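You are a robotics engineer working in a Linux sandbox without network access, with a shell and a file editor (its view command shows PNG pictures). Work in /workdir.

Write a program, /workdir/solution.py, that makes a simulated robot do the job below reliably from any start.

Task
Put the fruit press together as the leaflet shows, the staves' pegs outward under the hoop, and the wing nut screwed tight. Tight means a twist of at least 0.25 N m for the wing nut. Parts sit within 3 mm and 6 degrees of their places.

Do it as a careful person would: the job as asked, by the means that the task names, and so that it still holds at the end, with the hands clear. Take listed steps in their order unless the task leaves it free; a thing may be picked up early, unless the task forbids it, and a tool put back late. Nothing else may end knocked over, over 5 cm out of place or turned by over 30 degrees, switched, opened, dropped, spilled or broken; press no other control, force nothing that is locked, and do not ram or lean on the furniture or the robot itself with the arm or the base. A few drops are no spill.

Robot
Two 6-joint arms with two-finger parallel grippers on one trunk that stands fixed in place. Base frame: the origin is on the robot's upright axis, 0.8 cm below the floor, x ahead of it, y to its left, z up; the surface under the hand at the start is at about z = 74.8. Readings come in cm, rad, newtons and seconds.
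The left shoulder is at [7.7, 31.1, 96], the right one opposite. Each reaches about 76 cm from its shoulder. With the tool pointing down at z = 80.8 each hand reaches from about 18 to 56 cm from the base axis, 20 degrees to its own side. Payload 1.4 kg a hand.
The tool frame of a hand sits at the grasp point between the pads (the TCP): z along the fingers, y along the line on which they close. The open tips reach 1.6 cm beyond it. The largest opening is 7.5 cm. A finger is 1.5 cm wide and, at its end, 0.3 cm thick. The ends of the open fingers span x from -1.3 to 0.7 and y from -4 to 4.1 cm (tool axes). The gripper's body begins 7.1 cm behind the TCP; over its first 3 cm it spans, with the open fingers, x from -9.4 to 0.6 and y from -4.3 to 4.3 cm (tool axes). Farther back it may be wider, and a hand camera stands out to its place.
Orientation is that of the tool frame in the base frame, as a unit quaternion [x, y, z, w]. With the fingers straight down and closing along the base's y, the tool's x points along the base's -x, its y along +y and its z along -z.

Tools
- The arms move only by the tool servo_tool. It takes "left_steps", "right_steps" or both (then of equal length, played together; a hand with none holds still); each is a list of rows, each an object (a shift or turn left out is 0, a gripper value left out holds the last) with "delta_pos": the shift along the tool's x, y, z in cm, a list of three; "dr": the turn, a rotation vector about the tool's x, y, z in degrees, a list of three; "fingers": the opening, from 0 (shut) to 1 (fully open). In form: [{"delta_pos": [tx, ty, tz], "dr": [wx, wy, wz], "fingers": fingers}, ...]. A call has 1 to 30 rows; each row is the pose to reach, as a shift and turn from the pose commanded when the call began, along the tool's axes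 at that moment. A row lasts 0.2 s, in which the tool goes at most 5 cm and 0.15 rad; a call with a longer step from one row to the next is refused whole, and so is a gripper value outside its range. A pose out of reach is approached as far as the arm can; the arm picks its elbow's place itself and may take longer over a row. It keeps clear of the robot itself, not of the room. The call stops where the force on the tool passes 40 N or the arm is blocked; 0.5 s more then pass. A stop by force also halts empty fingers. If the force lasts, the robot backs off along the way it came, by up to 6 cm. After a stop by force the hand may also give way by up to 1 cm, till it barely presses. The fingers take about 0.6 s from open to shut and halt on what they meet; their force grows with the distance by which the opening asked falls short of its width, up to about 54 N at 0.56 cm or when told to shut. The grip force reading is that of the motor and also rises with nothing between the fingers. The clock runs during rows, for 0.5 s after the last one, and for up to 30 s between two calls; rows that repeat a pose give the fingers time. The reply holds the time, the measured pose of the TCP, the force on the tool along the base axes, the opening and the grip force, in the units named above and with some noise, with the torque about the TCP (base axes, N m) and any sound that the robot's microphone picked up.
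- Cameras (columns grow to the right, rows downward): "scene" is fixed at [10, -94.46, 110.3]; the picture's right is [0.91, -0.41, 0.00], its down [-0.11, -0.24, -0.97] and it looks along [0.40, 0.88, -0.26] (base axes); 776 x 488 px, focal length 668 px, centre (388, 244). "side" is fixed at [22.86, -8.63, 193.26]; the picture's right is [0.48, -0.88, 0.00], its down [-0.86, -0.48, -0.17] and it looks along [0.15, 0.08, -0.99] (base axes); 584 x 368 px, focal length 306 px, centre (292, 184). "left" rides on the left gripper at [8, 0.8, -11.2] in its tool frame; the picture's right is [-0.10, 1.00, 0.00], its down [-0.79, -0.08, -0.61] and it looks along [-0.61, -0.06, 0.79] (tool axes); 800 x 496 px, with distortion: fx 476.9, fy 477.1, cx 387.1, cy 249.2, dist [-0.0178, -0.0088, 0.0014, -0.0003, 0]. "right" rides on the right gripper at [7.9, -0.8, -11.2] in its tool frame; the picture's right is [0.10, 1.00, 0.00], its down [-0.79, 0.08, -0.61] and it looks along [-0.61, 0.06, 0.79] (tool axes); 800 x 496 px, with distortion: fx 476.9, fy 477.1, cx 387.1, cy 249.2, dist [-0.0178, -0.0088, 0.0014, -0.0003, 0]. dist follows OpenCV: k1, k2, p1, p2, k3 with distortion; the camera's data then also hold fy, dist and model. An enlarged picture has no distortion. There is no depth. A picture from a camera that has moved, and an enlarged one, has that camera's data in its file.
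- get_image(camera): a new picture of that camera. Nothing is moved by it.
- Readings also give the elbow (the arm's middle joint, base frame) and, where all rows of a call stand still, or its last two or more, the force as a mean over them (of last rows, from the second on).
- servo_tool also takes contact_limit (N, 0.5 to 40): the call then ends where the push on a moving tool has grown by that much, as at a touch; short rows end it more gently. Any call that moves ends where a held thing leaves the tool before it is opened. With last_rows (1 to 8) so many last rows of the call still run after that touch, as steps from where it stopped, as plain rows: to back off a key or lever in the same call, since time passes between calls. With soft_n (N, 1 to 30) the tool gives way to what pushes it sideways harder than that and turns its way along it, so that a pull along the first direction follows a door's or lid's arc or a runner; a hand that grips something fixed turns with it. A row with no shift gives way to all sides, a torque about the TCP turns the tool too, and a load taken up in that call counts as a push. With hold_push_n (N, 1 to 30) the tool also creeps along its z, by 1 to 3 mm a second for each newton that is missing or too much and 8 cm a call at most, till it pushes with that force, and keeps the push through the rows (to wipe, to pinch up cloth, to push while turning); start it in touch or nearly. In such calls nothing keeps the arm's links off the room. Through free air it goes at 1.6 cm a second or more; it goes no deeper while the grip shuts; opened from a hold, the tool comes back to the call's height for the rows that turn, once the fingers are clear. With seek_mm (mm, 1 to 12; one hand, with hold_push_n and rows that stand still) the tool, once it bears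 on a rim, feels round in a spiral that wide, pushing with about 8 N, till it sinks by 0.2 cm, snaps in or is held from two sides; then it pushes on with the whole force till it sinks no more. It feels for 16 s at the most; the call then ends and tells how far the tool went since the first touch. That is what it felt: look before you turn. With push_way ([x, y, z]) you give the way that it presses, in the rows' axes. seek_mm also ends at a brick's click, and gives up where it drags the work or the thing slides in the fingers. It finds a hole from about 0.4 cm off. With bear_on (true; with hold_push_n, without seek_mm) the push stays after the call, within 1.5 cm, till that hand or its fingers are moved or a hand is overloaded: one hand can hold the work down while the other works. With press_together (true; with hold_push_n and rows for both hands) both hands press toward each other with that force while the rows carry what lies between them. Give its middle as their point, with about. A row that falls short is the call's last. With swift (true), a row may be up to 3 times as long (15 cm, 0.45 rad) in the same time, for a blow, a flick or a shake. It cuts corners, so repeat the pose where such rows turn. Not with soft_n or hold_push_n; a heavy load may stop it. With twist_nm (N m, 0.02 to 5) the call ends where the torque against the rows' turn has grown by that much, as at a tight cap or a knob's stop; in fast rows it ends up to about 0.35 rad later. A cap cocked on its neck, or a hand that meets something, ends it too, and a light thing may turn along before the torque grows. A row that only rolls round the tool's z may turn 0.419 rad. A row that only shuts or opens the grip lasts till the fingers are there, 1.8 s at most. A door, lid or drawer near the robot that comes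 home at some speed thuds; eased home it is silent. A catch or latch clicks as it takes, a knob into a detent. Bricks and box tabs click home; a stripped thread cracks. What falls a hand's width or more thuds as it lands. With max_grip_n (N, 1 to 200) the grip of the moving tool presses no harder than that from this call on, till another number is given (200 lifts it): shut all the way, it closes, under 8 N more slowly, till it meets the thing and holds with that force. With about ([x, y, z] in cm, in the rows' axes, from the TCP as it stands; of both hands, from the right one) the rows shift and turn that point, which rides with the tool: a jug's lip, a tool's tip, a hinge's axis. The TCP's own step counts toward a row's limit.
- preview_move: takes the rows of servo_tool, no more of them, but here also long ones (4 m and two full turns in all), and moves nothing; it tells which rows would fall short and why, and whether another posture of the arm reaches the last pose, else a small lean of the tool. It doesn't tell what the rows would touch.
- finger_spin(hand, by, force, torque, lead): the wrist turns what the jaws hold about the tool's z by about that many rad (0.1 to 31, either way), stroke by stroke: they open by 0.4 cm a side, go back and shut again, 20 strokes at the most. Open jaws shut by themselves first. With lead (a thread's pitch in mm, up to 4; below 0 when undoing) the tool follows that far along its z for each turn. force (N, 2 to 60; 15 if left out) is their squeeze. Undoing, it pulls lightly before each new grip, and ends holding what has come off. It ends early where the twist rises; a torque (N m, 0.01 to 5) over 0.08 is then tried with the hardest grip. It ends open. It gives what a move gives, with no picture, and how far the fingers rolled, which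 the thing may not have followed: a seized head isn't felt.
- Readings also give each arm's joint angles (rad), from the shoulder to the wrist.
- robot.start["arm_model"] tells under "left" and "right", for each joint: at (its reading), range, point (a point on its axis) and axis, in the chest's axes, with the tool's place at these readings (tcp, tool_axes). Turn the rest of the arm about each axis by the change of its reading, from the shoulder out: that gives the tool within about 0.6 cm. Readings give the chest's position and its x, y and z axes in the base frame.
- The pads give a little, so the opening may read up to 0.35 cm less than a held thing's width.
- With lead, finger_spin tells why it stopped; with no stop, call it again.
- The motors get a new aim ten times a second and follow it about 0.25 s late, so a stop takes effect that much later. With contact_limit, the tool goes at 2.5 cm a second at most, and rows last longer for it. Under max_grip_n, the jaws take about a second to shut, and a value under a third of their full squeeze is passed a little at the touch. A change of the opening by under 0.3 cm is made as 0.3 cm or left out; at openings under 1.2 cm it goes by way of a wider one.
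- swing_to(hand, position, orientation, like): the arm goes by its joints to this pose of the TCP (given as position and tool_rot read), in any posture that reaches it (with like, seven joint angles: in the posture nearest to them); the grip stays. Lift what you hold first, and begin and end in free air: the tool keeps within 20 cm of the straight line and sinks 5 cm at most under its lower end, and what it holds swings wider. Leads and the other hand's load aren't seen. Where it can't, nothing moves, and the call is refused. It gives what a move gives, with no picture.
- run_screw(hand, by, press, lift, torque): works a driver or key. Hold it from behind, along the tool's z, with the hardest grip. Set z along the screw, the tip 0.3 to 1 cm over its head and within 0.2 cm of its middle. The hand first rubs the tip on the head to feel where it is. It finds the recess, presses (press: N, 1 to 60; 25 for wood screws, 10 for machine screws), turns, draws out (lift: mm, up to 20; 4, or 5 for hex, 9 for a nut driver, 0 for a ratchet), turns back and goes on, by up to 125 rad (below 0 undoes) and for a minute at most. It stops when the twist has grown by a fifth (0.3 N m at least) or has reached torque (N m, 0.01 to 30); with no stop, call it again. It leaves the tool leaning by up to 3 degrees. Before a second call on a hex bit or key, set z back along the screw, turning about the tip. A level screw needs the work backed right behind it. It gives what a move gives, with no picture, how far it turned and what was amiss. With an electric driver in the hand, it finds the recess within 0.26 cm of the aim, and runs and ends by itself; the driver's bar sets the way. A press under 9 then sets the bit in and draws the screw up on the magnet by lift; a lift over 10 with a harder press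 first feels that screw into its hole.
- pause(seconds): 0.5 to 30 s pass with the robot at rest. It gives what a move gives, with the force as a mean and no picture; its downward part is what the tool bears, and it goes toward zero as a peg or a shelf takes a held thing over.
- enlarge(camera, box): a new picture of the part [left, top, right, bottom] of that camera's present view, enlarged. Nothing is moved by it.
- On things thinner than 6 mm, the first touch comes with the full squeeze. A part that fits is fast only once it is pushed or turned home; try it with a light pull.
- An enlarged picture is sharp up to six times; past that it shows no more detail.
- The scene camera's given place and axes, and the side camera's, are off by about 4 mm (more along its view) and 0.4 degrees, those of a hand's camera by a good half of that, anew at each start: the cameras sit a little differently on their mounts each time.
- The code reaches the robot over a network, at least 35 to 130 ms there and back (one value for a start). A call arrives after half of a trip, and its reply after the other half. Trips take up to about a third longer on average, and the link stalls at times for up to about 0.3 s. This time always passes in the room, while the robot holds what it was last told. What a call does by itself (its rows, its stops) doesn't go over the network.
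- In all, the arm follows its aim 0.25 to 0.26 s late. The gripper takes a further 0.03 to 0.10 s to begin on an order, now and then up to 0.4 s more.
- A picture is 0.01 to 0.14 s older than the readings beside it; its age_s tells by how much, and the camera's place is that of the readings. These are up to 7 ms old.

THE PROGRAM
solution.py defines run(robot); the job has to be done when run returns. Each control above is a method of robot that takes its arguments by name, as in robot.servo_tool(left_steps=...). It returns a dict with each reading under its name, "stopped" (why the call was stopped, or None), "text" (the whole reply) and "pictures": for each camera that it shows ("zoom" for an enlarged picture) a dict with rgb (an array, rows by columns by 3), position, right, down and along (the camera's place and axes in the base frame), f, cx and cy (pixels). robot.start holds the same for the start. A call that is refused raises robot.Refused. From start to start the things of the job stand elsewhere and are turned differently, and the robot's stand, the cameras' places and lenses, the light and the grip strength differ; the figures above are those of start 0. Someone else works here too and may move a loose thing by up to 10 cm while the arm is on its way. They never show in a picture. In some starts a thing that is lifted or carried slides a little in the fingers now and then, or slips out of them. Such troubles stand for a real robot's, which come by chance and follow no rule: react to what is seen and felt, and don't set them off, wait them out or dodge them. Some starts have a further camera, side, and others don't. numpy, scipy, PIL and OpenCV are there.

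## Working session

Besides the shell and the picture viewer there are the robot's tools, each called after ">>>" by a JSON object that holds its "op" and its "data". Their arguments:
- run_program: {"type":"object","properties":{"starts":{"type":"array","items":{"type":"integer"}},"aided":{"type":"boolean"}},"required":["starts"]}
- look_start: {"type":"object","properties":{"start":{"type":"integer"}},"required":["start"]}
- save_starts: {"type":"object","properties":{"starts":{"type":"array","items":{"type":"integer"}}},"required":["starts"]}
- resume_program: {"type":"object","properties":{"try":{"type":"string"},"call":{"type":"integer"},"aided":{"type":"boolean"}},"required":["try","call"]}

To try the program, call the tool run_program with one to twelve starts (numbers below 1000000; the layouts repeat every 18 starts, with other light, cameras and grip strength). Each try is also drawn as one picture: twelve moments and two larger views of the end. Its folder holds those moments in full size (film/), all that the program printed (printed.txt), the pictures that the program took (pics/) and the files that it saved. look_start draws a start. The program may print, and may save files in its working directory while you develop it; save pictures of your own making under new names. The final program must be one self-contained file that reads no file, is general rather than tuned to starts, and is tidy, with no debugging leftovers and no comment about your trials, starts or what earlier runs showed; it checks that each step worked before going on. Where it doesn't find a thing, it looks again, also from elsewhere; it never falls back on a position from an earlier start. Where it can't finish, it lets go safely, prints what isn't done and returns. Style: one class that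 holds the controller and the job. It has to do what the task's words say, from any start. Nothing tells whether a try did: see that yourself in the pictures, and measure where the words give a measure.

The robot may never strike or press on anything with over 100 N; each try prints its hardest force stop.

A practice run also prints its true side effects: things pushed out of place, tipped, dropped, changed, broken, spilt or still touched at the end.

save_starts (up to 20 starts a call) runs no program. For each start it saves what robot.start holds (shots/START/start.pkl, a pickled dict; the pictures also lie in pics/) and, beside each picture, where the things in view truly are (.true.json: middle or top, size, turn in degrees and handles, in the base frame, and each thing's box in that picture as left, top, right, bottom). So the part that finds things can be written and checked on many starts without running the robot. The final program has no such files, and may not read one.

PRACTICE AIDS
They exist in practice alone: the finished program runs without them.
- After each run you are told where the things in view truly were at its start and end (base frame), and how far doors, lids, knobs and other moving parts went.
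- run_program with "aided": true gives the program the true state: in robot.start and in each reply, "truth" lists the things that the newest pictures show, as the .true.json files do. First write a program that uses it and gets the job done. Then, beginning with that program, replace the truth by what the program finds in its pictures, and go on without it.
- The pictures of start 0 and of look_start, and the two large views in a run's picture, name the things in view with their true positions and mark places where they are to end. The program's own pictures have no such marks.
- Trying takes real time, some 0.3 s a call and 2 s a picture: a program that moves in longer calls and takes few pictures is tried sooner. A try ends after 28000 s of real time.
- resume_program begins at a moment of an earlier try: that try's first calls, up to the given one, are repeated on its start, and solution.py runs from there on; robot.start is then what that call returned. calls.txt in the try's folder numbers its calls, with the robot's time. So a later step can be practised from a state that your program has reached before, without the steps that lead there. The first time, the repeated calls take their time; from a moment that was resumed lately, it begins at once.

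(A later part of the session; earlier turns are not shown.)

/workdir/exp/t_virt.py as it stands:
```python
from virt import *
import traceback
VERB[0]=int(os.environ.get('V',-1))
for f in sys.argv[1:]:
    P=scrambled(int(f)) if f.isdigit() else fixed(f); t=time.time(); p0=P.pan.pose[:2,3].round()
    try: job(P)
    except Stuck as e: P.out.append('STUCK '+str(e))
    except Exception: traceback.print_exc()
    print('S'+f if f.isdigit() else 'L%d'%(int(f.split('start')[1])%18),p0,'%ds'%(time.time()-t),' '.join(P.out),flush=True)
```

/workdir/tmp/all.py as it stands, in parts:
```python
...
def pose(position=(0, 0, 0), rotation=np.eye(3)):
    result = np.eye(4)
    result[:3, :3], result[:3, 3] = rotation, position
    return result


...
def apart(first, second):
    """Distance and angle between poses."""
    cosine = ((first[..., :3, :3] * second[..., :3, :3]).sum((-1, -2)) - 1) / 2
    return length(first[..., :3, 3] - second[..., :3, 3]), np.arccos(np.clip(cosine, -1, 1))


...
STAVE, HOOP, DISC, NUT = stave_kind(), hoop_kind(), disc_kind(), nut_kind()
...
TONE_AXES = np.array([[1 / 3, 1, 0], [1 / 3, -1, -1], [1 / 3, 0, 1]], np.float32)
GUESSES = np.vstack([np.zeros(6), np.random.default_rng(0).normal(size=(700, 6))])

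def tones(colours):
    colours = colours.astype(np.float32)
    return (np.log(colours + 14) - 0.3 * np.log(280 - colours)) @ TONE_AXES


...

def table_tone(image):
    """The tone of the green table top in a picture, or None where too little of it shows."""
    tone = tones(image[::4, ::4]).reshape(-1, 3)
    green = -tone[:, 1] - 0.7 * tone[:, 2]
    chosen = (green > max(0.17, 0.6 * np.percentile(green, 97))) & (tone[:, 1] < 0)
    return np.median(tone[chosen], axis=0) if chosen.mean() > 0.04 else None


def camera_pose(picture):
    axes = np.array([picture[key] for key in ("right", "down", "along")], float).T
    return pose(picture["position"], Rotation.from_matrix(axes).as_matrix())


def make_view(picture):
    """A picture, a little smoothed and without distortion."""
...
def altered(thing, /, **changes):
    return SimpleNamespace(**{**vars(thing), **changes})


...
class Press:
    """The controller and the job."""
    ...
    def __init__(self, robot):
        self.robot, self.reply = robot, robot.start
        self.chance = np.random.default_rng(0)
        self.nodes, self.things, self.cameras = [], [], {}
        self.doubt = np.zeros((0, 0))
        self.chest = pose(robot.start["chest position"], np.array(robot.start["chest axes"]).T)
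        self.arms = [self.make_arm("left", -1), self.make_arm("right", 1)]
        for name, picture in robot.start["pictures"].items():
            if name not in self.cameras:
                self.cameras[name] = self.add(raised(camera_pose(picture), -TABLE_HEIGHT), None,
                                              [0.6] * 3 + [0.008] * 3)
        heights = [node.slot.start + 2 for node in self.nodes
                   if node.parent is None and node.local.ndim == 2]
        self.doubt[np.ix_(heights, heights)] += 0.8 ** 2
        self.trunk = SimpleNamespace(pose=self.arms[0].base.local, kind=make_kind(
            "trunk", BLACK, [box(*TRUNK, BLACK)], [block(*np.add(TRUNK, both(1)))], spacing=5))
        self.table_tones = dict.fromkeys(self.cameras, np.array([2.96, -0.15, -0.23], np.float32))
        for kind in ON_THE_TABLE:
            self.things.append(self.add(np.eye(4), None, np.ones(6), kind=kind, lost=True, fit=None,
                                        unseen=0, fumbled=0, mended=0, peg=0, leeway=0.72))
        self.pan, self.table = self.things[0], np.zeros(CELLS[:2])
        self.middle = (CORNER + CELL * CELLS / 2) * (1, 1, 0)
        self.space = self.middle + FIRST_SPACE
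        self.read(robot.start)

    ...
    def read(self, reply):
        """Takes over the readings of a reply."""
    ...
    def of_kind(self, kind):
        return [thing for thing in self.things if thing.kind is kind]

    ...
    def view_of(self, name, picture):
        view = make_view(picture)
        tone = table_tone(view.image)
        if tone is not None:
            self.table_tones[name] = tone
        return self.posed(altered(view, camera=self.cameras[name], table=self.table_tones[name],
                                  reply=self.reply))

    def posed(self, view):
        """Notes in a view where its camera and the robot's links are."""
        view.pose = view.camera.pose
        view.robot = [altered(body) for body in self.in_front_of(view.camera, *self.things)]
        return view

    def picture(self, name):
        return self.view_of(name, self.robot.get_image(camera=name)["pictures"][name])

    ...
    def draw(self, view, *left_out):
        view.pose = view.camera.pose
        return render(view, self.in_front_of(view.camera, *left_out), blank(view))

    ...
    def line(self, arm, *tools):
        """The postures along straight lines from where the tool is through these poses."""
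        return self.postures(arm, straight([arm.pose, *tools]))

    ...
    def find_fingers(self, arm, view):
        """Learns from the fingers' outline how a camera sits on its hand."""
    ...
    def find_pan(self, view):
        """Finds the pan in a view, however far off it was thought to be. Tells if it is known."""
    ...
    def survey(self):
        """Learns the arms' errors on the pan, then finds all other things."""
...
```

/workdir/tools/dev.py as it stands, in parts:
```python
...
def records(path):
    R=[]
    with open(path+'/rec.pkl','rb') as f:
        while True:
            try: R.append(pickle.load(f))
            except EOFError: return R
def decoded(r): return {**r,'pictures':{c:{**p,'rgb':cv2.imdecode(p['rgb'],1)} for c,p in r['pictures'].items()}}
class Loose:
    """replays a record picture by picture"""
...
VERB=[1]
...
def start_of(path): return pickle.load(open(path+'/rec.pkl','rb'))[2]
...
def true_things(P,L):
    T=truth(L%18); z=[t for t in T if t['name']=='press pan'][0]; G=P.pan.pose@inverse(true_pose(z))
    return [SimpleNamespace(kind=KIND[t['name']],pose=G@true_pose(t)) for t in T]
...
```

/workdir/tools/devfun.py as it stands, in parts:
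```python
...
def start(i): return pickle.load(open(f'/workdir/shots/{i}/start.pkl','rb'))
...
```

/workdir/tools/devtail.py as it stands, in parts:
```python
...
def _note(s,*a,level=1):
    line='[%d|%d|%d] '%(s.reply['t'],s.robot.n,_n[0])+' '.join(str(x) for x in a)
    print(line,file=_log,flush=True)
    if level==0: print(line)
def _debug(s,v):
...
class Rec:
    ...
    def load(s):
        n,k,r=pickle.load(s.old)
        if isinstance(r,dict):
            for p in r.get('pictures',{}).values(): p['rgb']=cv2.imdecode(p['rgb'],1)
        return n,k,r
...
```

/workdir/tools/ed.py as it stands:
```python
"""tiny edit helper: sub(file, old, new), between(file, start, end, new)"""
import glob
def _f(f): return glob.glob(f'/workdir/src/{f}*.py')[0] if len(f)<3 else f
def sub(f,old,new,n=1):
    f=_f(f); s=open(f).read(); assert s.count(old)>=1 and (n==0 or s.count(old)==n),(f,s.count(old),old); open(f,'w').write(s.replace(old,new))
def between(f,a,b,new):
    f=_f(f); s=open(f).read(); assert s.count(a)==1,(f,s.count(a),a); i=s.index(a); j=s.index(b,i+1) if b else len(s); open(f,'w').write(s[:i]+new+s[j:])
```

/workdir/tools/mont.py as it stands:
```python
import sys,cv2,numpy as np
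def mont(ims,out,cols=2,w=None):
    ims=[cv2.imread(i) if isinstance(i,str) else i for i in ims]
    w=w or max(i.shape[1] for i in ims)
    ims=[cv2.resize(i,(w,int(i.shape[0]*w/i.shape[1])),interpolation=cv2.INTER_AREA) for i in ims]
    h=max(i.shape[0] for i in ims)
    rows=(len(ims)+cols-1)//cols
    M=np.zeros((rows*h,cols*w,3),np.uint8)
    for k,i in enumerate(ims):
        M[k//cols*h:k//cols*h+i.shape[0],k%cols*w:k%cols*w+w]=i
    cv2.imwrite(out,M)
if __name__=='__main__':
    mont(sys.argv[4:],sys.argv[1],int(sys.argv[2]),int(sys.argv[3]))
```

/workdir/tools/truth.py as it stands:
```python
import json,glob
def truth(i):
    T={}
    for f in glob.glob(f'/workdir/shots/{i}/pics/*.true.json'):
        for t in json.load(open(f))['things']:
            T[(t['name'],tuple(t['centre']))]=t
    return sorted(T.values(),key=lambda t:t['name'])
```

View /workdir/tmp/a.jpg

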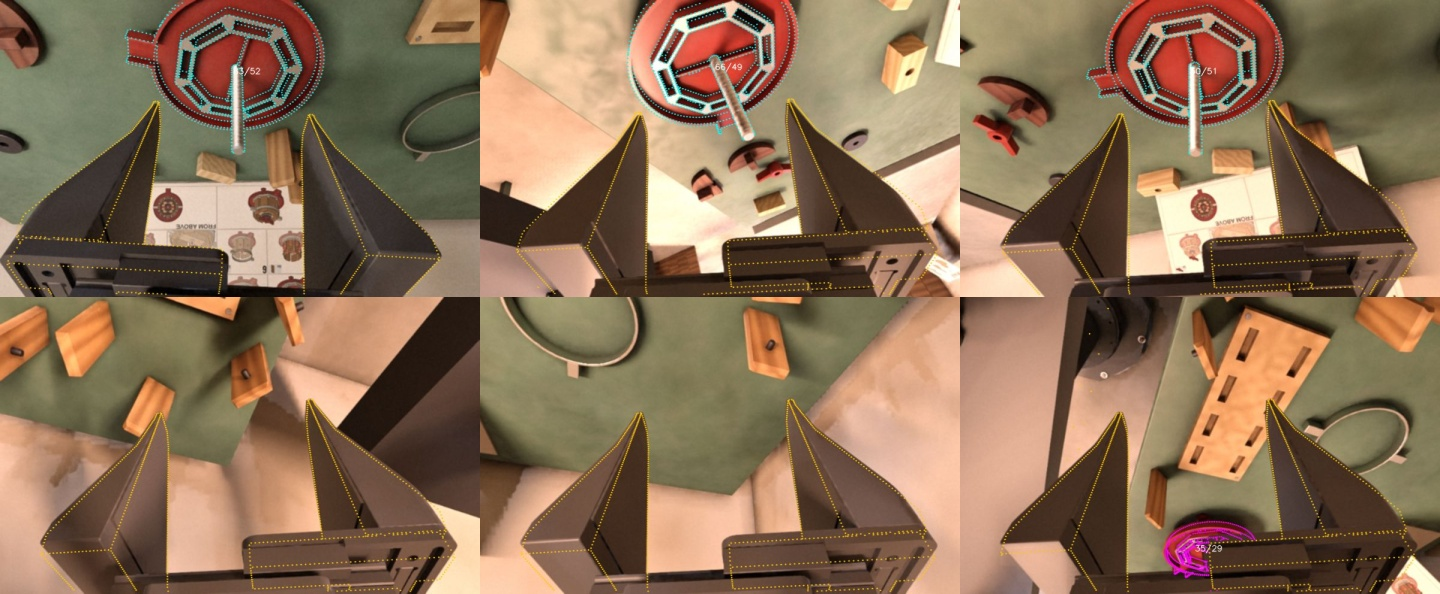

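```bash
cd /workdir && cat > tmp/t.py <<'EOF'
from dev import *
R=records('/workdir/runs/044_start227')
k=0
for n,a,r in R[:90]:
    if isinstance(r,dict):
        for c,p in decoded(r)['pictures'].items():
            c=a.get('camera',c)
            if c=='left' or n=='start':
                im=make_view(p).image; t=tones(im[::4,::4]).reshape(-1,3); g=-t[:,1]-.7*t[:,2]
                ch=g>np.percentile(g,85)
                print(c,table_tone(im),np.percentile(g,[10,50,85,97]).round(2),np.median(t[ch],0).round(2))
EOF
./py tmp/t.py; ls shots | wc -l; ls runs | wc -l
```

```text
scene [ 3.28  -0.196 -0.212] [-0.04  0.01  0.33  0.37] [ 3.3  -0.2  -0.21]
right [ 3.156 -0.069 -0.267] [-0.32  0.11  0.27  0.3 ] [ 3.06 -0.09 -0.29]
left None [-0.3  -0.16  0.18  0.21] [ 3.21  0.06 -0.36]
side [ 3.093 -0.11  -0.253] [-0.07 -0.01  0.3   0.33] [ 2.95 -0.13 -0.27]
left None [-0.49 -0.13  0.09  0.19] [ 3.73  0.09 -0.31]
left None [-0.88 -0.14  0.17  0.21] [ 3.1   0.06 -0.36]
left None [-1.03 -0.12  0.19  0.23] [ 3.55  0.06 -0.38]
left None [-0.95 -0.07  0.19  0.24] [ 3.48  0.05 -0.38]
left None [-0.4  -0.12  0.19  0.25] [ 3.4   0.05 -0.37]
left None [-0.28 -0.18  0.17  0.22] [ 3.21  0.05 -0.38]
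left None [-0.3  -0.16  0.2   0.23] [ 3.27  0.04 -0.37]
left None [-0.31 -0.16  0.16  0.21] [ 3.3   0.06 -0.36]
left None [-0.28 -0.19  0.19  0.22] [ 3.22  0.04 -0.36]
left None [-0.33 -0.16  0.11  0.19] [ 3.49  0.07 -0.34]
left None [-0.24 -0.17  0.17  0.21] [ 3.21  0.06 -0.37]
left None [-0.87 -0.12  0.15  0.23] [ 3.59  0.06 -0.36]
left None [-0.32 -0.17  0.21  0.23] [ 3.26  0.04 -0.37]
left None [-0.52 -0.08  0.19  0.23] [ 3.52  0.05 -0.37]
left None [-0.86 -0.12  0.19  0.22] [ 3.32  0.05 -0.37]
left None [-0.27  0.01  0.19  0.21] [ 3.28  0.05 -0.37]
32
99
```

>>> {"op": "save_starts", "data": {"starts": [3000,3001,3002,3003,3004,3005,3006,3007,3008,3009,3010,3011,3012,3013,3014,3015,3016,3017,3018,3019]}}

```text
shots/3000: start.pkl, pics/000_scene.true.json, pics/000_right.true.json, pics/000_left.true.json, pics/000_side.true.json
shots/3001: start.pkl, pics/000_scene.true.json, pics/000_right.true.json, pics/000_left.true.json, pics/000_side.true.json
shots/3002: start.pkl, pics/000_scene.true.json, pics/000_right.true.json, pics/000_left.true.json, pics/000_side.true.json
shots/3003: start.pkl, pics/000_scene.true.json, pics/000_right.true.json, pics/000_left.true.json, pics/000_side.true.json
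shots/3004: start.pkl, pics/000_scene.true.json, pics/000_right.true.json, pics/000_left.true.json, pics/000_side.true.json
shots/3005: start.pkl, pics/000_scene.true.json, pics/000_right.true.json, pics/000_left.true.json, pics/000_side.true.json
shots/3006: start.pkl, pics/000_scene.true.json, pics/000_right.true.json, pics/000_left.true.json, pics/000_side.true.json
shots/3007: start.pkl, pics/000_scene.true.json, pics/000_right.true.json, pics/000_left.true.json, pics/000_side.true.json
shots/3008: start.pkl, pics/000_scene.true.json, pics/000_right.true.json, pics/000_left.true.json, pics/000_side.true.json
shots/3009: start.pkl, pics/000_scene.true.json, pics/000_right.true.json, pics/000_left.true.json, pics/000_side.true.json
shots/3010: start.pkl, pics/000_scene.true.json, pics/000_right.true.json, pics/000_left.true.json, pics/000_side.true.json
shots/3011: start.pkl, pics/000_scene.true.json, pics/000_right.true.json, pics/000_left.true.json, pics/000_side.true.json
shots/3012: start.pkl, pics/000_scene.true.json, pics/000_right.true.json, pics/000_left.true.json, pics/000_side.true.json
shots/3013: start.pkl, pics/000_scene.true.json, pics/000_right.true.json, pics/000_left.true.json, pics/000_side.true.json
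shots/3014: start.pkl, pics/000_scene.true.json, pics/000_right.true.json, pics/000_left.true.json, pics/000_side.true.json
shots/3015: start.pkl, pics/000_scene.true.json, pics/000_right.true.json, pics/000_left.true.json, pics/000_side.true.json
shots/3016: start.pkl, pics/000_scene.true.json, pics/000_right.true.json, pics/000_left.true.json, pics/000_side.true.json
shots/3017: start.pkl, pics/000_scene.true.json, pics/000_right.true.json, pics/000_left.true.json, pics/000_side.true.json
shots/3018: start.pkl, pics/000_scene.true.json, pics/000_right.true.json, pics/000_left.true.json, pics/000_side.true.json
shots/3019: start.pkl, pics/000_scene.true.json, pics/000_right.true.json, pics/000_left.true.json, pics/000_side.true.json
```

```bash
cd /workdir && cat > tmp/t.py <<'EOF'
from dev import *
S={}
for d in sorted(glob.glob('/workdir/runs/*start*')):
    if os.path.exists(d+'/rec.pkl'):
        try: S[int(d.split('start')[1])]=decoded(start_of(d))
        except Exception as e: pass
for d in glob.glob('/workdir/shots/*'): S[int(d.split('/')[-1])]=pickle.load(open(d+'/start.pkl','rb'))
pickle.dump({k:{c:{**p,'rgb':np.asarray(p['rgb'])} for c,p in s['pictures'].items()} for k,s in S.items()},open('/workdir/tmp/startpics.pkl','wb'))
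out={}
for k,s in S.items():
    for c,p in s['pictures'].items():
        v=make_view(p); t=tones(v.image[::4,::4]).reshape(-1,3); g=-t[:,1]-.7*t[:,2]
        ref=np.median(t[g>np.percentile(g,94)],0); gr=-ref[1]-.7*ref[2]
        ch=(g>gr-.14)&(t[:,1]<ref[1]+.14)
        old=table_tone(v.image)
        out.setdefault(c,[]).append([k,*ref,gr,ch.mean(),*(np.median(t[ch],0)-(np.nan if old is None else old))])
for c,o in out.items():
    o=np.array(o); print(c,len(o),'old none',o[np.isnan(o[:,-1]),0])
    print(np.nanpercentile(o[:,1:],[0,3,50,97,100],axis=0).round(2))
    print(' reddest',o[np.argsort(-o[:,2])[:4]][:,[0,2]].round(2).tolist(),'least green',o[np.argsort(o[:,4])[:4]][:,[0,4]].round(2).tolist())
    print(' greenest',o[np.argsort(o[:,2])[:3]][:,[0,2]].round(2).tolist(),'dark',o[np.argsort(o[:,1])[:2]][:,[0,1]].round(2).tolist())
EOF
./py tmp/t.py
```

```text
scene 109 old none []
[[ 2.81 -0.31 -0.34  0.26  0.05 -0.04 -0.   -0.  ]
 [ 2.86 -0.24 -0.31  0.29  0.1  -0.   -0.   -0.  ]
 [ 3.05 -0.18 -0.25  0.34  0.24  0.    0.    0.  ]
 [ 3.33 -0.12 -0.18  0.4   0.29  0.    0.    0.  ]
 [ 3.41 -0.08 -0.16  0.43  0.31  0.01  0.01  0.  ]]
 reddest [[230.0, -0.08], [95.0, -0.08], [231.0, -0.11], [1.0, -0.11]] least green [[230.0, 0.26], [95.0, 0.28], [219.0, 0.28], [232.0, 0.29]]
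 greenest [[17.0, -0.31], [3005.0, -0.26], [229.0, -0.26]] dark [[118.0, 2.81], [3012.0, 2.82]]
right 109 old none []
[[ 2.69 -0.27 -0.36  0.25  0.35 -0.   -0.   -0.  ]
 [ 2.75 -0.24 -0.32  0.3   0.36 -0.   -0.   -0.  ]
 [ 2.97 -0.17 -0.25  0.35  0.49  0.    0.    0.  ]
 [ 3.32 -0.11 -0.18  0.4   0.57  0.    0.    0.  ]
 [ 3.4  -0.09 -0.16  0.42  0.59  0.    0.    0.  ]]
 reddest [[3006.0, -0.09], [227.0, -0.1], [219.0, -0.1], [3015.0, -0.11]] least green [[219.0, 0.25], [44.0, 0.28], [13.0, 0.3], [53.0, 0.3]]
 greenest [[102.0, -0.27], [10.0, -0.26], [99999.0, -0.25]] dark [[84.0, 2.69], [96.0, 2.7]]
left 109 old none [227.]
[[ 2.42 -0.23 -0.37  0.21  0.25 -0.01 -0.   -0.  ]
 [ 2.53 -0.23 -0.34  0.29  0.31 -0.   -0.   -0.  ]
 [ 2.83 -0.16 -0.27  0.35  0.38  0.    0.    0.  ]
 [ 3.06 -0.09 -0.2   0.39  0.45  0.01  0.    0.  ]
 [ 3.45  0.05 -0.16  0.41  0.48  0.01  0.01  0.  ]]
 reddest [[227.0, 0.05], [228.0, -0.04], [217.0, -0.09], [3004.0, -0.09]] least green [[227.0, 0.21], [219.0, 0.27], [228.0, 0.27], [94.0, 0.29]]
 greenest [[5002.0, -0.23], [226.0, -0.23], [2.0, -0.23]] dark [[3002.0, 2.42], [3014.0, 2.45]]
side 109 old none []
[[ 2.38 -0.27 -0.32  0.26  0.16 -0.02 -0.   -0.  ]
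 [ 2.49 -0.24 -0.31  0.29  0.17 -0.01 -0.   -0.  ]
 [ 2.71 -0.16 -0.26  0.34  0.27  0.    0.    0.  ]
 [ 2.97 -0.12 -0.18  0.39  0.43  0.01  0.    0.  ]
 [ 3.16 -0.11 -0.14  0.4   0.51  0.02  0.    0.  ]]
 reddest [[223.0, -0.11], [13.0, -0.11], [3014.0, -0.11], [232.0, -0.12]] least green [[3006.0, 0.26], [232.0, 0.27], [219.0, 0.29], [7.0, 0.29]]
 greenest [[15.0, -0.27], [5002.0, -0.25], [50.0, -0.25]] dark [[13.0, 2.38], [104.0, 2.41]]
```

```bash
cd /workdir && cat > tmp/e.py <<'EOF'
from ed import *
between('d','def table_tone(','def camera_pose(','''def table_tone(image):
    """The tone of what is greenest in a picture: the table top, if any of it shows."""
    tone = tones(image[::4, ::4]).reshape(-1, 3)
    green = tone @ GREEN
    off = tone - np.median(tone[green >= np.percentile(green, 94)], axis=0)
    return np.median(tone[(off @ GREEN > -0.14) & (off[:, 1] < 0.14)], axis=0)


''')
sub('d','GUESSES = ','GREEN = np.array([0, -1, -0.7])\nGUESSES = ')
sub('f','''        self.table_tones = dict.fromkeys(self.cameras, np.array([2.96, -0.15, -0.23], np.float32))
''','')
sub('f','''                                              [0.6] * 3 + [0.008] * 3)
''','''                                              [0.6] * 3 + [0.008] * 3)
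            camera = self.cameras[name]
            camera.table = camera.first_table = table_tone(make_view(picture).image)
''')
sub('f','''        view = make_view(picture)
        tone = table_tone(view.image)
        if tone is not None:
            self.table_tones[name] = tone
        return self.posed(altered(view, camera=self.cameras[name], table=self.table_tones[name],
                                  reply=self.reply))
''','''        view, camera = make_view(picture), self.cameras[name]
        tone = table_tone(view.image)
        if (tone - camera.first_table) @ GREEN > -0.14:
            camera.table = tone
        return self.posed(altered(view, camera=camera, table=camera.table, reply=self.reply))
''')
EOF
./py tmp/e.py; grep -n "table_tones" src/* tools/*.py exp/t_virt.py | cut -c1-100; cat > tmp/t.py <<'EOF'
from dev import *
def old(image):
    tone = tones(image[::4, ::4]).reshape(-1, 3)
    green = -tone[:, 1] - 0.7 * tone[:, 2]
    chosen = (green > max(0.17, 0.6 * np.percentile(green, 97))) & (tone[:, 1] < 0)
    return np.median(tone[chosen], axis=0) if chosen.mean() > 0.04 else None
for f in sys.argv[1:]:
    first={};O={};N={};D=[];rej=[0,0]
    for i,(n,a,r) in enumerate(records('/workdir/runs/'+f)):
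        if isinstance(r,dict) and r.get('pictures'):
            for c,p in decoded(r)['pictures'].items():
                c=a.get('camera',c); im=make_view(p).image; t=table_tone(im); o=old(im)
                first.setdefault(c,t); O.setdefault(c,np.array([2.96,-.15,-.23]))
                if (t-first[c])@GREEN>-.14: N[c]=t
                else: rej[1]+=1
                if o is not None: O[c]=o
                else: rej[0]+=1
                D.append([i,*(N[c]-O[c]),*(N[c]-first[c]),*(O[c]-first[c])])
    D=np.array(D); big=(np.abs(D[:,1:4])>(.15,.03,.03)).any(1)
    print(f,len(D),'rej',rej,'differ',big.sum(),'new rng',np.percentile(D[:,4:7],[0,100],axis=0).round(2).tolist(),'old rng',np.percentile(D[:,7:],[0,100],axis=0).round(2).tolist())
    if big.sum()<40: print(D[big][:3].round(2).tolist())
EOF
./py tmp/t.py 044_start227 044_start228 044_start230 044_start232 > tmp/o1.txt & ./py tmp/t.py 043_start219 043_start217 044_start229 044_start226 > tmp/o2.txt; wait; cat tmp/o1.txt tmp/o2.txt
```

```text
044_start227 151 rej [53, 6] differ 58 new rng [[-0.14, -0.03, -0.03], [1.22, 0.05, 0.06]] old rng [[-0.63, -0.23, -0.02], [0.47, 0.05, 0.12]]
044_start228 330 rej [5, 2] differ 10 new rng [[-0.34, -0.01, -0.03], [0.56, 0.06, 0.08]] old rng [[-0.34, -0.02, -0.03], [0.56, 0.05, 0.05]]
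[[40.0, -0.01, 0.04, 0.01, 0.34, 0.03, 0.03, 0.35, -0.01, 0.03], [57.0, 0.15, 0.07, 0.02, 0.15, 0.06, 0.02, 0.0, -0.01, -0.0], [59.0, 0.05, 0.05, 0.02, 0.09, 0.03, 0.02, 0.04, -0.01, 0.0]]
044_start230 334 rej [4, 2] differ 8 new rng [[-0.48, -0.3, -0.04], [0.62, 0.07, 0.11]] old rng [[-0.48, -0.03, -0.04], [0.56, 0.06, 0.07]]
[[306.0, -0.6, -0.26, 0.02, -0.22, -0.28, 0.05, 0.39, -0.02, 0.03], [528.0, -0.17, 0.08, 0.05, 0.22, 0.07, 0.07, 0.4, -0.01, 0.02], [530.0, -0.17, 0.08, 0.05, 0.22, 0.07, 0.07, 0.4, -0.01, 0.02]]
044_start232 310 rej [1, 0] differ 2 new rng [[-0.46, -0.03, -0.03], [0.44, 0.09, 0.09]] old rng [[-0.46, -0.03, -0.03], [0.47, 0.06, 0.09]]
[[103.0, -0.06, 0.08, 0.01, -0.12, 0.09, 0.01, -0.06, 0.01, -0.0], [180.0, 0.16, 0.01, 0.02, -0.26, 0.06, 0.07, -0.42, 0.05, 0.04]]
043_start219 312 rej [3, 1] differ 15 new rng [[-1.05, -0.03, -0.03], [0.44, 0.08, 0.1]] old rng [[-0.45, -0.03, -0.03], [0.39, 0.06, 0.06]]
[[30.0, 0.17, 0.02, 0.01, 0.25, 0.01, 0.03, 0.07, -0.01, 0.02], [154.0, 0.06, 0.04, 0.02, 0.44, 0.06, 0.04, 0.39, 0.03, 0.02], [161.0, 0.25, 0.06, 0.02, 0.34, 0.05, 0.04, 0.09, -0.01, 0.03]]
043_start217 359 rej [4, 2] differ 2 new rng [[-0.53, -0.03, -0.05], [0.48, 0.1, 0.07]] old rng [[-0.53, -0.03, -0.05], [0.48, 0.07, 0.06]]
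[[122.0, 0.01, 0.09, 0.01, -0.06, 0.1, 0.0, -0.06, 0.01, -0.01], [145.0, 0.13, 0.08, 0.01, 0.18, 0.09, -0.01, 0.05, 0.01, -0.01]]
044_start229 388 rej [1, 0] differ 6 new rng [[-0.31, -0.26, -0.03], [0.48, 0.08, 0.13]] old rng [[-0.31, -0.03, -0.03], [0.46, 0.07, 0.09]]
[[114.0, 0.49, 0.07, 0.09, 0.41, 0.08, 0.08, -0.08, 0.01, -0.01], [391.0, -0.01, -0.26, 0.1, 0.44, -0.26, 0.13, 0.46, 0.01, 0.02], [399.0, -0.01, -0.26, 0.1, 0.37, -0.25, 0.13, 0.38, 0.01, 0.03]]
044_start226 353 rej [0, 0] differ 0 new rng [[-0.44, -0.02, -0.04], [0.75, 0.06, 0.1]] old rng [[-0.44, -0.02, -0.04], [0.75, 0.06, 0.1]]
[]
```

```bash
cd /workdir && cat > tmp/e.py <<'EOF'
from ed import *
between('d','def table_tone(','def camera_pose(','''def greenest(image):
    """The tone of what is greenest in a picture."""
    tone = tones(image[::4, ::4]).reshape(-1, 3)
    return np.median(tone[tone @ GREEN >= np.percentile(tone @ GREEN, 94)], axis=0)


def table_tone(image, green):
    """The tone of the table top, which is about so green; None where too little of it shows."""
    tone = tones(image[::4, ::4]).reshape(-1, 3)
    chosen = ((tone - green) @ GREEN > -0.14) & (np.abs(tone - green)[:, 1] < 0.14)
    return np.median(tone[chosen], axis=0) if chosen.mean() > 0.04 else None


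''')
sub('f','''            camera.table = camera.first_table = table_tone(make_view(picture).image)
''','''            camera.table = camera.green = greenest(make_view(picture).image)
''')
sub('f','''        tone = table_tone(view.image)
        if (tone - camera.first_table) @ GREEN > -0.14:
''','''        tone = table_tone(view.image, camera.green)
        if tone is not None:
''')
EOF
./py tmp/e.py; sed -i 's/t=table_tone(im); o=old(im)/first.setdefault(c,greenest(im)); t=table_tone(im,first[c]); o=old(im)/; s/if (t-first\[c\])@GREEN>-.14: N/if t is not None: N/; s/D\[big\]\[:3\]/D[big][:2]/' tmp/t.py
./py tmp/t.py 044_start227 044_start228 044_start230 044_start232 > tmp/o1.txt & ./py tmp/t.py 043_start219 043_start217 044_start229 044_start226 > tmp/o2.txt; wait; cat tmp/o1.txt tmp/o2.txt
```

```text
044_start227 151 rej [53, 6] differ 58 new rng [[-0.15, 0.01, -0.01], [0.62, 0.07, 0.08]] old rng [[-0.65, -0.2, -0.01], [0.61, 0.07, 0.14]]
044_start228 330 rej [5, 2] differ 5 new rng [[-0.23, 0.01, -0.0], [0.63, 0.07, 0.09]] old rng [[-0.22, 0.0, -0.0], [0.66, 0.07, 0.08]]
[[57.0, 0.14, 0.06, 0.01, 0.17, 0.07, 0.03, 0.03, 0.01, 0.02], [59.0, 0.03, 0.04, 0.01, 0.09, 0.05, 0.03, 0.06, 0.01, 0.02]]
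044_start230 334 rej [4, 6] differ 5 new rng [[-0.4, -0.02, -0.01], [0.67, 0.07, 0.06]] old rng [[-0.4, -0.02, -0.02], [0.7, 0.09, 0.09]]
[[54.0, -0.04, -0.05, -0.02, 0.28, 0.04, 0.03, 0.33, 0.09, 0.05], [93.0, -0.35, -0.06, -0.04, 0.34, 0.03, 0.03, 0.7, 0.09, 0.07]]
044_start232 310 rej [1, 1] differ 1 new rng [[-0.51, 0.0, -0.01], [0.47, 0.08, 0.09]] old rng [[-0.41, 0.0, -0.01], [0.47, 0.08, 0.09]]
[[168.0, -0.2, -0.0, -0.01, -0.5, 0.08, 0.05, -0.3, 0.08, 0.06]]
043_start219 312 rej [3, 2] differ 4 new rng [[-0.42, 0.0, -0.01], [0.46, 0.1, 0.07]] old rng [[-0.41, 0.0, -0.01], [0.44, 0.09, 0.07]]
[[161.0, 0.2, 0.05, 0.01, 0.34, 0.07, 0.05, 0.14, 0.02, 0.04], [219.0, 0.17, 0.04, 0.01, 0.32, 0.07, 0.05, 0.15, 0.03, 0.04]]
043_start217 359 rej [4, 4] differ 0 new rng [[-0.52, 0.0, -0.04], [0.54, 0.09, 0.09]] old rng [[-0.52, 0.0, -0.04], [0.54, 0.09, 0.08]]
[]
044_start229 388 rej [1, 1] differ 0 new rng [[-0.2, -0.0, -0.03], [0.48, 0.1, 0.09]] old rng [[-0.2, -0.0, -0.03], [0.49, 0.11, 0.1]]
[]
044_start226 353 rej [0, 1] differ 6 new rng [[-0.46, 0.0, -0.01], [0.74, 0.07, 0.1]] old rng [[-0.46, 0.0, -0.01], [0.75, 0.08, 0.11]]
[[619.0, -0.47, -0.06, -0.11, 0.15, 0.0, 0.01, 0.61, 0.07, 0.11], [663.0, -0.16, -0.03, -0.04, 0.1, 0.03, 0.02, 0.26, 0.06, 0.06]]
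```

```bash
cd /workdir && cat > exp/t_surv.py <<'EOF'
"""replays a survey, with the pictures spoilt: folder [gain r,g,b] [blur] [noise] [saturation] [gamma]"""
from dev import *
import dev
VERB[0]=-1
f=sys.argv[1]
for spec in sys.argv[2:] or ['1,1,1,0,0,1,1']:
    r,g,b,blur,noise,sat,gamma=map(float,spec.split(','))
    def spoil(im):
        x=im.astype(np.float32)
        if blur: x=cv2.GaussianBlur(x,(0,0),blur)
        m=x.mean(2,keepdims=True); x=np.maximum(m+sat*(x-m),0)
        x=110*(x/110)**gamma*np.array([r,g,b])+noise*np.random.default_rng(1).normal(size=x.shape)
        return np.clip(x,0,255).astype(np.uint8)
    dev.decoded=lambda r:{**r,'pictures':{c:{**p,'rgb':spoil(cv2.imdecode(p['rgb'],1))} for c,p in r['pictures'].items()}}
    P=Press(Loose('/workdir/runs/'+f)); P.route=lambda arm,goal:goal[None]
    n=[sum('sweep '+a in l for l in open('/workdir/runs/'+f+'/log.txt').read().split('after survey')[0].splitlines()) for a in('left','right')]
    def sweep(arm,earlier=()):
        for _ in range(n[arm.name=='right']):
            P.read(P.robot.servo_tool()); yield P.picture(arm.name)
    P.sweep=sweep
    try: P.survey()
    except Exception as e: print(spec,'ERR',repr(e)); continue
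    T=true_things(P,int(f.split('start')[1]))
    err=[min([apart(t.pose,u.pose)[0] for u in P.of_kind(t.kind) if not u.lost],default=99) for t in T]
    flips=sum(min(P.of_kind(STAVE),key=lambda u:apart(t.pose,u.pose)[0]).pose[:3,0]@t.pose[:3,0]<0 for t in T if t.kind is STAVE)
    print(spec,'lost',[t.kind.name for t in P.things if t.lost],'err',np.sort(err)[-3:].round(1),'flips',flips,'sup',[(t.kind.name[:3],round(float(t.support[0]),2)) for t in sorted([t for t in P.things if hasattr(t,'support')],key=lambda t:t.support[0])[:4]],flush=True)
EOF
time (./py exp/t_surv.py 044_start227 1,1,1,0,0,1,1 1,1,1,1.5,0,1,1 1,1,1,0,10,1,1 1.4,1.4,1.4,0,0,1,1 .6,.6,.6,0,0,1,1 > tmp/o1.txt & ./py exp/t_surv.py 043_start225 1,1,1,0,0,1,1 .8,1,1.2,0,0,1,1 1,1,1,0,0,.75,1 1,1,1,0,0,1.3,1 1,1,1,0,0,1,1.3 1,1,1,0,0,1,.75 > tmp/o2.txt; wait); cat tmp/o1.txt tmp/o2.txt
```

```text
1,1,1,0,0,1,1 lost [] err [0.5 0.5 0.6] flips 0 sup [('lea', 0.51), ('sta', 0.66), ('sta', 0.69), ('rac', 0.71)]
1,1,1,1.5,0,1,1 lost ['leaflet'] err [0.5 0.5 0.6] flips 0 sup [('sta', 0.56), ('hoo', 0.56), ('sta', 0.58), ('bee', 0.59)]
1,1,1,0,10,1,1 lost ['leaflet', 'hoop', 'beech block'] err [ 0.6 52.6 99. ] flips 0 sup [('sta', 0.59), ('rac', 0.6), ('sta', 0.64), ('dri', 0.64)]
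1.4,1.4,1.4,0,0,1,1 ERR KeyError('left')
.6,.6,.6,0,0,1,1 lost [] err [0.4 0.5 0.6] flips 0 sup [('lea', 0.53), ('sta', 0.55), ('bee', 0.65), ('dri', 0.65)]
1,1,1,0,0,1,1 lost [] err [0.3 0.3 0.4] flips 0 sup [('sta', 0.67), ('sta', 0.68), ('sta', 0.71), ('sta', 0.72)]
.8,1,1.2,0,0,1,1 lost [] err [0.3 0.4 0.4] flips 0 sup [('lea', 0.51), ('sta', 0.63), ('sta', 0.65), ('bee', 0.66)]
1,1,1,0,0,.75,1 lost ['stave'] err [ 0.3  0.4 16.5] flips 1 sup [('sta', 0.54), ('sta', 0.56), ('sta', 0.57), ('sta', 0.6)]
1,1,1,0,0,1.3,1 lost ['stave'] err [ 0.3  0.3 16.5] flips 1 sup [('rac', 0.51), ('sta', 0.55), ('bee', 0.56), ('bee', 0.56)]
1,1,1,0,0,1,1.3 lost [] err [0.3 0.3 0.3] flips 0 sup [('rac', 0.5), ('sta', 0.54), ('bee', 0.55), ('bee', 0.55)]
1,1,1,0,0,1,.75 lost [] err [0.3 0.4 0.4] flips 0 sup [('sta', 0.51), ('sta', 0.53), ('sta', 0.56), ('sta', 0.57)]
real	4m58.744s
user	8m28.231s
sys	0m1.779s
```

```bash
cd /workdir && cat > exp/t_screen.py <<'EOF'
from dev import *
VERB[0]=-1
done=pickle.load(open('/workdir/tmp/screen.pkl','rb')) if os.path.exists('/workdir/tmp/screen.pkl') else {}
src={int(d.split('start')[1]):d for d in sorted(glob.glob('/workdir/runs/*start*')) if os.path.exists(d+'/rec.pkl') and int(d.split('start')[1])>88}
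src.update({int(d.split('/')[-1]):d for d in glob.glob('/workdir/shots/*')})
for k,d in src.items():
    if k in done: continue
    s=pickle.load(open(d+'/start.pkl','rb')) if 'shots' in d else decoded(start_of(d))
    P=Press(SimpleNamespace(start=s)); row={}
    for a in P.arms:
        v=P.view_of(a.name,s['pictures'][a.name]); got=[]
        P.note=lambda *x,**kw:got.append(x)
        P.find_fingers(a,v); row['fin_'+a.name]=got[-1][2]
        dr=P.draw(v); m=cv2.erode((dr.owners[dr.face_at]==id(a)).astype(np.uint8),None,iterations=4)>0
        row['sat_'+a.name]=float((v.table-np.median(tones(v.image[m]),0))@GREEN)
    for c,p in s['pictures'].items():
        im=np.asarray(p['rgb']).astype(np.float32); row['noise_'+c]=float(np.median(np.abs(im-cv2.GaussianBlur(im,(0,0),1.5))))
        row['clip_'+c]=float((im.max(2)>250).mean()); g=P.cameras[c].green; row['bri_'+c],row['red_'+c],row['blu_'+c]=map(float,g)
    v=P.view_of('scene',s['pictures']['scene']); ok=P.find_pan(v); row['pan']=float(P.pan.fit.support) if ok and P.pan.fit else 0
    done[k]=row
pickle.dump(done,open('/workdir/tmp/screen.pkl','wb'))
print(len(done))
for key in('fin','sat','noise','clip','bri','red','blu','pan'):
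    o=sorted((round(v,2),k,n.split('_')[-1][:2]) for k,r in done.items() for n,v in r.items() if n.startswith(key) and not n.endswith('side'))
    print(key,' '.join('%.2f:%d%s'%x for x in o[:5]),'| med',o[len(o)//2][0],'|',' '.join('%.2f:%d%s'%x for x in o[-5:]))
EOF
time ./py exp/t_screen.py
```

```text
89
fin 0.53:1le 0.59:3007le 0.60:93le 0.61:109le 0.61:3002le | med 0.73 | 0.82:3003ri 0.83:104ri 0.83:3010le 0.84:10ri 0.84:12345ri
sat 0.33:6ri 0.33:89le 0.33:224ri 0.34:1ri 0.34:102ri | med 0.36 | 0.39:1000le 0.39:3007le 0.39:3015ri 0.40:118le 0.42:9le
noise 0.53:7le 0.53:3009ri 0.54:226le 0.55:54le 0.56:36le | med 0.99 | 1.92:3007sc 1.93:14sc 1.93:226sc 1.97:229sc 2.02:101sc
clip 0.00:0le 0.00:0ri 0.00:1le 0.00:1ri 0.00:1sc | med 0.0 | 0.04:121sc 0.05:3015ri 0.07:95sc 0.08:227le 0.16:9le
bri 2.42:3002le 2.45:3014le 2.53:3000le 2.54:104le 2.59:13le | med 2.95 | 3.39:95sc 3.40:110ri 3.40:223ri 3.41:7sc 3.44:9le
red -0.31:17sc -0.27:102ri -0.26:10ri -0.26:229sc -0.26:3005sc | med -0.17 | -0.09:3006ri -0.08:95sc -0.08:230sc -0.04:228le 0.05:227le
blu -0.37:227le -0.37:3004le -0.36:101ri -0.35:1le -0.34:1sc | med -0.26 | -0.17:17sc -0.16:6le -0.16:229sc -0.16:3003sc -0.16:5002ri
pan 0.00:93pa 0.60:229pa 0.60:3019pa 0.61:230pa 0.61:3003pa | med 0.68 | 0.74:228pa 0.75:96pa 0.75:108pa 0.76:6pa 0.77:3012pa
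real	2m55.354s
user	2m53.436s
sys	0m3.368s
```

>>> {"op": "save_starts", "data": {"starts": [400,401,402,403,404,405,406,407,408,409,410,411,412,413,414,415,416,417,418,419]}}

```text
shots/400: start.pkl, pics/000_scene.true.json, pics/000_right.true.json, pics/000_left.true.json, pics/000_side.true.json
shots/401: start.pkl, pics/000_scene.true.json, pics/000_right.true.json, pics/000_left.true.json, pics/000_side.true.json
shots/402: start.pkl, pics/000_scene.true.json, pics/000_right.true.json, pics/000_left.true.json, pics/000_side.true.json
shots/403: start.pkl, pics/000_scene.true.json, pics/000_right.true.json, pics/000_left.true.json, pics/000_side.true.json
shots/404: start.pkl, pics/000_scene.true.json, pics/000_right.true.json, pics/000_left.true.json, pics/000_side.true.json
shots/405: start.pkl, pics/000_scene.true.json, pics/000_right.true.json, pics/000_left.true.json, pics/000_side.true.json
shots/406: start.pkl, pics/000_scene.true.json, pics/000_right.true.json, pics/000_left.true.json, pics/000_side.true.json
shots/407: start.pkl, pics/000_scene.true.json, pics/000_right.true.json, pics/000_left.true.json, pics/000_side.true.json
shots/408: start.pkl, pics/000_scene.true.json, pics/000_right.true.json, pics/000_left.true.json, pics/000_side.true.json
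shots/409: start.pkl, pics/000_scene.true.json, pics/000_right.true.json, pics/000_left.true.json, pics/000_side.true.json
shots/410: start.pkl, pics/000_scene.true.json, pics/000_right.true.json, pics/000_left.true.json, pics/000_side.true.json
shots/411: start.pkl, pics/000_scene.true.json, pics/000_right.true.json, pics/000_left.true.json, pics/000_side.true.json
shots/412: start.pkl, pics/000_scene.true.json, pics/000_right.true.json, pics/000_left.true.json, pics/000_side.true.json
shots/413: start.pkl, pics/000_scene.true.json, pics/000_right.true.json, pics/000_left.true.json, pics/000_side.true.json
shots/414: start.pkl, pics/000_scene.true.json, pics/000_right.true.json, pics/000_left.true.json, pics/000_side.true.json
shots/415: start.pkl, pics/000_scene.true.json, pics/000_right.true.json, pics/000_left.true.json, pics/000_side.true.json
shots/416: start.pkl, pics/000_scene.true.json, pics/000_right.true.json, pics/000_left.true.json, pics/000_side.true.json
shots/417: start.pkl, pics/000_scene.true.json, pics/000_right.true.json, pics/000_left.true.json, pics/000_side.true.json
shots/418: start.pkl, pics/000_scene.true.json, pics/000_right.true.json, pics/000_left.true.json, pics/000_side.true.json
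shots/419: start.pkl, pics/000_scene.true.json, pics/000_right.true.json, pics/000_left.true.json, pics/000_side.true.json
```

>>> {"op": "save_starts", "data": {"starts": [420,421,422,423,424,425,426,427,428,429,430,431,432,433,434,435,436,437,438,439]}}

```text
shots/420: start.pkl, pics/000_scene.true.json, pics/000_right.true.json, pics/000_left.true.json, pics/000_side.true.json
shots/421: start.pkl, pics/000_scene.true.json, pics/000_right.true.json, pics/000_left.true.json, pics/000_side.true.json
shots/422: start.pkl, pics/000_scene.true.json, pics/000_right.true.json, pics/000_left.true.json, pics/000_side.true.json
shots/423: start.pkl, pics/000_scene.true.json, pics/000_right.true.json, pics/000_left.true.json, pics/000_side.true.json
shots/424: start.pkl, pics/000_scene.true.json, pics/000_right.true.json, pics/000_left.true.json, pics/000_side.true.json
shots/425: start.pkl, pics/000_scene.true.json, pics/000_right.true.json, pics/000_left.true.json, pics/000_side.true.json
shots/426: start.pkl, pics/000_scene.true.json, pics/000_right.true.json, pics/000_left.true.json, pics/000_side.true.json
shots/427: start.pkl, pics/000_scene.true.json, pics/000_right.true.json, pics/000_left.true.json, pics/000_side.true.json
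shots/428: start.pkl, pics/000_scene.true.json, pics/000_right.true.json, pics/000_left.true.json, pics/000_side.true.json
shots/429: start.pkl, pics/000_scene.true.json, pics/000_right.true.json, pics/000_left.true.json, pics/000_side.true.json
shots/430: start.pkl, pics/000_scene.true.json, pics/000_right.true.json, pics/000_left.true.json, pics/000_side.true.json
shots/431: start.pkl, pics/000_scene.true.json, pics/000_right.true.json, pics/000_left.true.json, pics/000_side.true.json
shots/432: start.pkl, pics/000_scene.true.json, pics/000_right.true.json, pics/000_left.true.json, pics/000_side.true.json
shots/433: start.pkl, pics/000_scene.true.json, pics/000_right.true.json, pics/000_left.true.json, pics/000_side.true.json
shots/434: start.pkl, pics/000_scene.true.json, pics/000_right.true.json, pics/000_left.true.json, pics/000_side.true.json
shots/435: start.pkl, pics/000_scene.true.json, pics/000_right.true.json, pics/000_left.true.json, pics/000_side.true.json
shots/436: start.pkl, pics/000_scene.true.json, pics/000_right.true.json, pics/000_left.true.json, pics/000_side.true.json
shots/437: start.pkl, pics/000_scene.true.json, pics/000_right.true.json, pics/000_left.true.json, pics/000_side.true.json
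shots/438: start.pkl, pics/000_scene.true.json, pics/000_right.true.json, pics/000_left.true.json, pics/000_side.true.json
shots/439: start.pkl, pics/000_scene.true.json, pics/000_right.true.json, pics/000_left.true.json, pics/000_side.true.json
```

>>> {"op": "save_starts", "data": {"starts": [440,441,442,443,444,445,446,447,448,449,450,451,452,453,454,455,456,457,458,459]}}

```text
shots/440: start.pkl, pics/000_scene.true.json, pics/000_right.true.json, pics/000_left.true.json, pics/000_side.true.json
shots/441: start.pkl, pics/000_scene.true.json, pics/000_right.true.json, pics/000_left.true.json, pics/000_side.true.json
shots/442: start.pkl, pics/000_scene.true.json, pics/000_right.true.json, pics/000_left.true.json, pics/000_side.true.json
shots/443: start.pkl, pics/000_scene.true.json, pics/000_right.true.json, pics/000_left.true.json, pics/000_side.true.json
shots/444: start.pkl, pics/000_scene.true.json, pics/000_right.true.json, pics/000_left.true.json, pics/000_side.true.json
shots/445: start.pkl, pics/000_scene.true.json, pics/000_right.true.json, pics/000_left.true.json, pics/000_side.true.json
shots/446: start.pkl, pics/000_scene.true.json, pics/000_right.true.json, pics/000_left.true.json, pics/000_side.true.json
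shots/447: start.pkl, pics/000_scene.true.json, pics/000_right.true.json, pics/000_left.true.json, pics/000_side.true.json
shots/448: start.pkl, pics/000_scene.true.json, pics/000_right.true.json, pics/000_left.true.json, pics/000_side.true.json
shots/449: start.pkl, pics/000_scene.true.json, pics/000_right.true.json, pics/000_left.true.json, pics/000_side.true.json
shots/450: start.pkl, pics/000_scene.true.json, pics/000_right.true.json, pics/000_left.true.json, pics/000_side.true.json
shots/451: start.pkl, pics/000_scene.true.json, pics/000_right.true.json, pics/000_left.true.json, pics/000_side.true.json
shots/452: start.pkl, pics/000_scene.true.json, pics/000_right.true.json, pics/000_left.true.json, pics/000_side.true.json
shots/453: start.pkl, pics/000_scene.true.json, pics/000_right.true.json, pics/000_left.true.json, pics/000_side.true.json
shots/454: start.pkl, pics/000_scene.true.json, pics/000_right.true.json, pics/000_left.true.json, pics/000_side.true.json
shots/455: start.pkl, pics/000_scene.true.json, pics/000_right.true.json, pics/000_left.true.json, pics/000_side.true.json
shots/456: start.pkl, pics/000_scene.true.json, pics/000_right.true.json, pics/000_left.true.json, pics/000_side.true.json
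shots/457: start.pkl, pics/000_scene.true.json, pics/000_right.true.json, pics/000_left.true.json, pics/000_side.true.json
shots/458: start.pkl, pics/000_scene.true.json, pics/000_right.true.json, pics/000_left.true.json, pics/000_side.true.json
shots/459: start.pkl, pics/000_scene.true.json, pics/000_right.true.json, pics/000_left.true.json, pics/000_side.true.json
```

```bash
cd /workdir && ./py exp/t_screen.py
```

```text
149
fin 0.53:1le 0.58:416le 0.59:431le 0.59:3007le 0.60:93le | med 0.74 | 0.83:3010le 0.84:10ri 0.84:406ri 0.84:411ri 0.84:12345ri
sat 0.32:416le 0.33:6ri 0.33:89le 0.33:224ri 0.34:1ri | med 0.36 | 0.39:1000le 0.39:3007le 0.39:3015ri 0.40:118le 0.42:9le
noise 0.53:7le 0.53:3009ri 0.54:226le 0.55:54le 0.56:36le | med 1.01 | 1.93:226sc 1.94:443sc 1.97:229sc 2.00:402sc 2.02:101sc
clip 0.00:0le 0.00:0ri 0.00:1le 0.00:1ri 0.00:1sc | med 0.0 | 0.05:406ri 0.05:3015ri 0.07:95sc 0.08:227le 0.16:9le
bri 2.42:3002le 2.45:3014le 2.47:416le 2.53:3000le 2.54:104le | med 2.96 | 3.41:7sc 3.41:439ri 3.44:9le 3.44:407ri 3.61:406ri
red -0.31:17sc -0.27:102ri -0.27:452ri -0.26:10ri -0.26:229sc | med -0.17 | -0.09:3006ri -0.08:95sc -0.08:230sc -0.04:228le 0.05:227le
blu -0.37:227le -0.37:401ri -0.37:3004le -0.36:101ri -0.35:1le | med -0.26 | -0.16:229sc -0.16:3003sc -0.16:5002ri -0.14:400ri -0.13:400sc
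pan 0.00:93pa 0.60:229pa 0.60:3019pa 0.61:230pa 0.61:413pa | med 0.69 | 0.75:444pa 0.76:6pa 0.76:402pa 0.76:421pa 0.77:3012pa
```

```bash
cd /workdir && cat > tmp/e.py <<'EOF'
import re
p='/workdir/tools/devtail.py'; s=open(p).read()
s=s.replace("if level==0: print(line)","if level==0 and not any(w in line for w in('torque grew','held thing left','] drag','  found','mended hoop',' shift ')): print(line[:110] if 'Traceback' not in line and 'Error' not in line else line)")
open(p,'w').write(s)
EOF
python3 tmp/e.py; ./res; cp -r src old/src_c10b
```

```text
2645 lines
```

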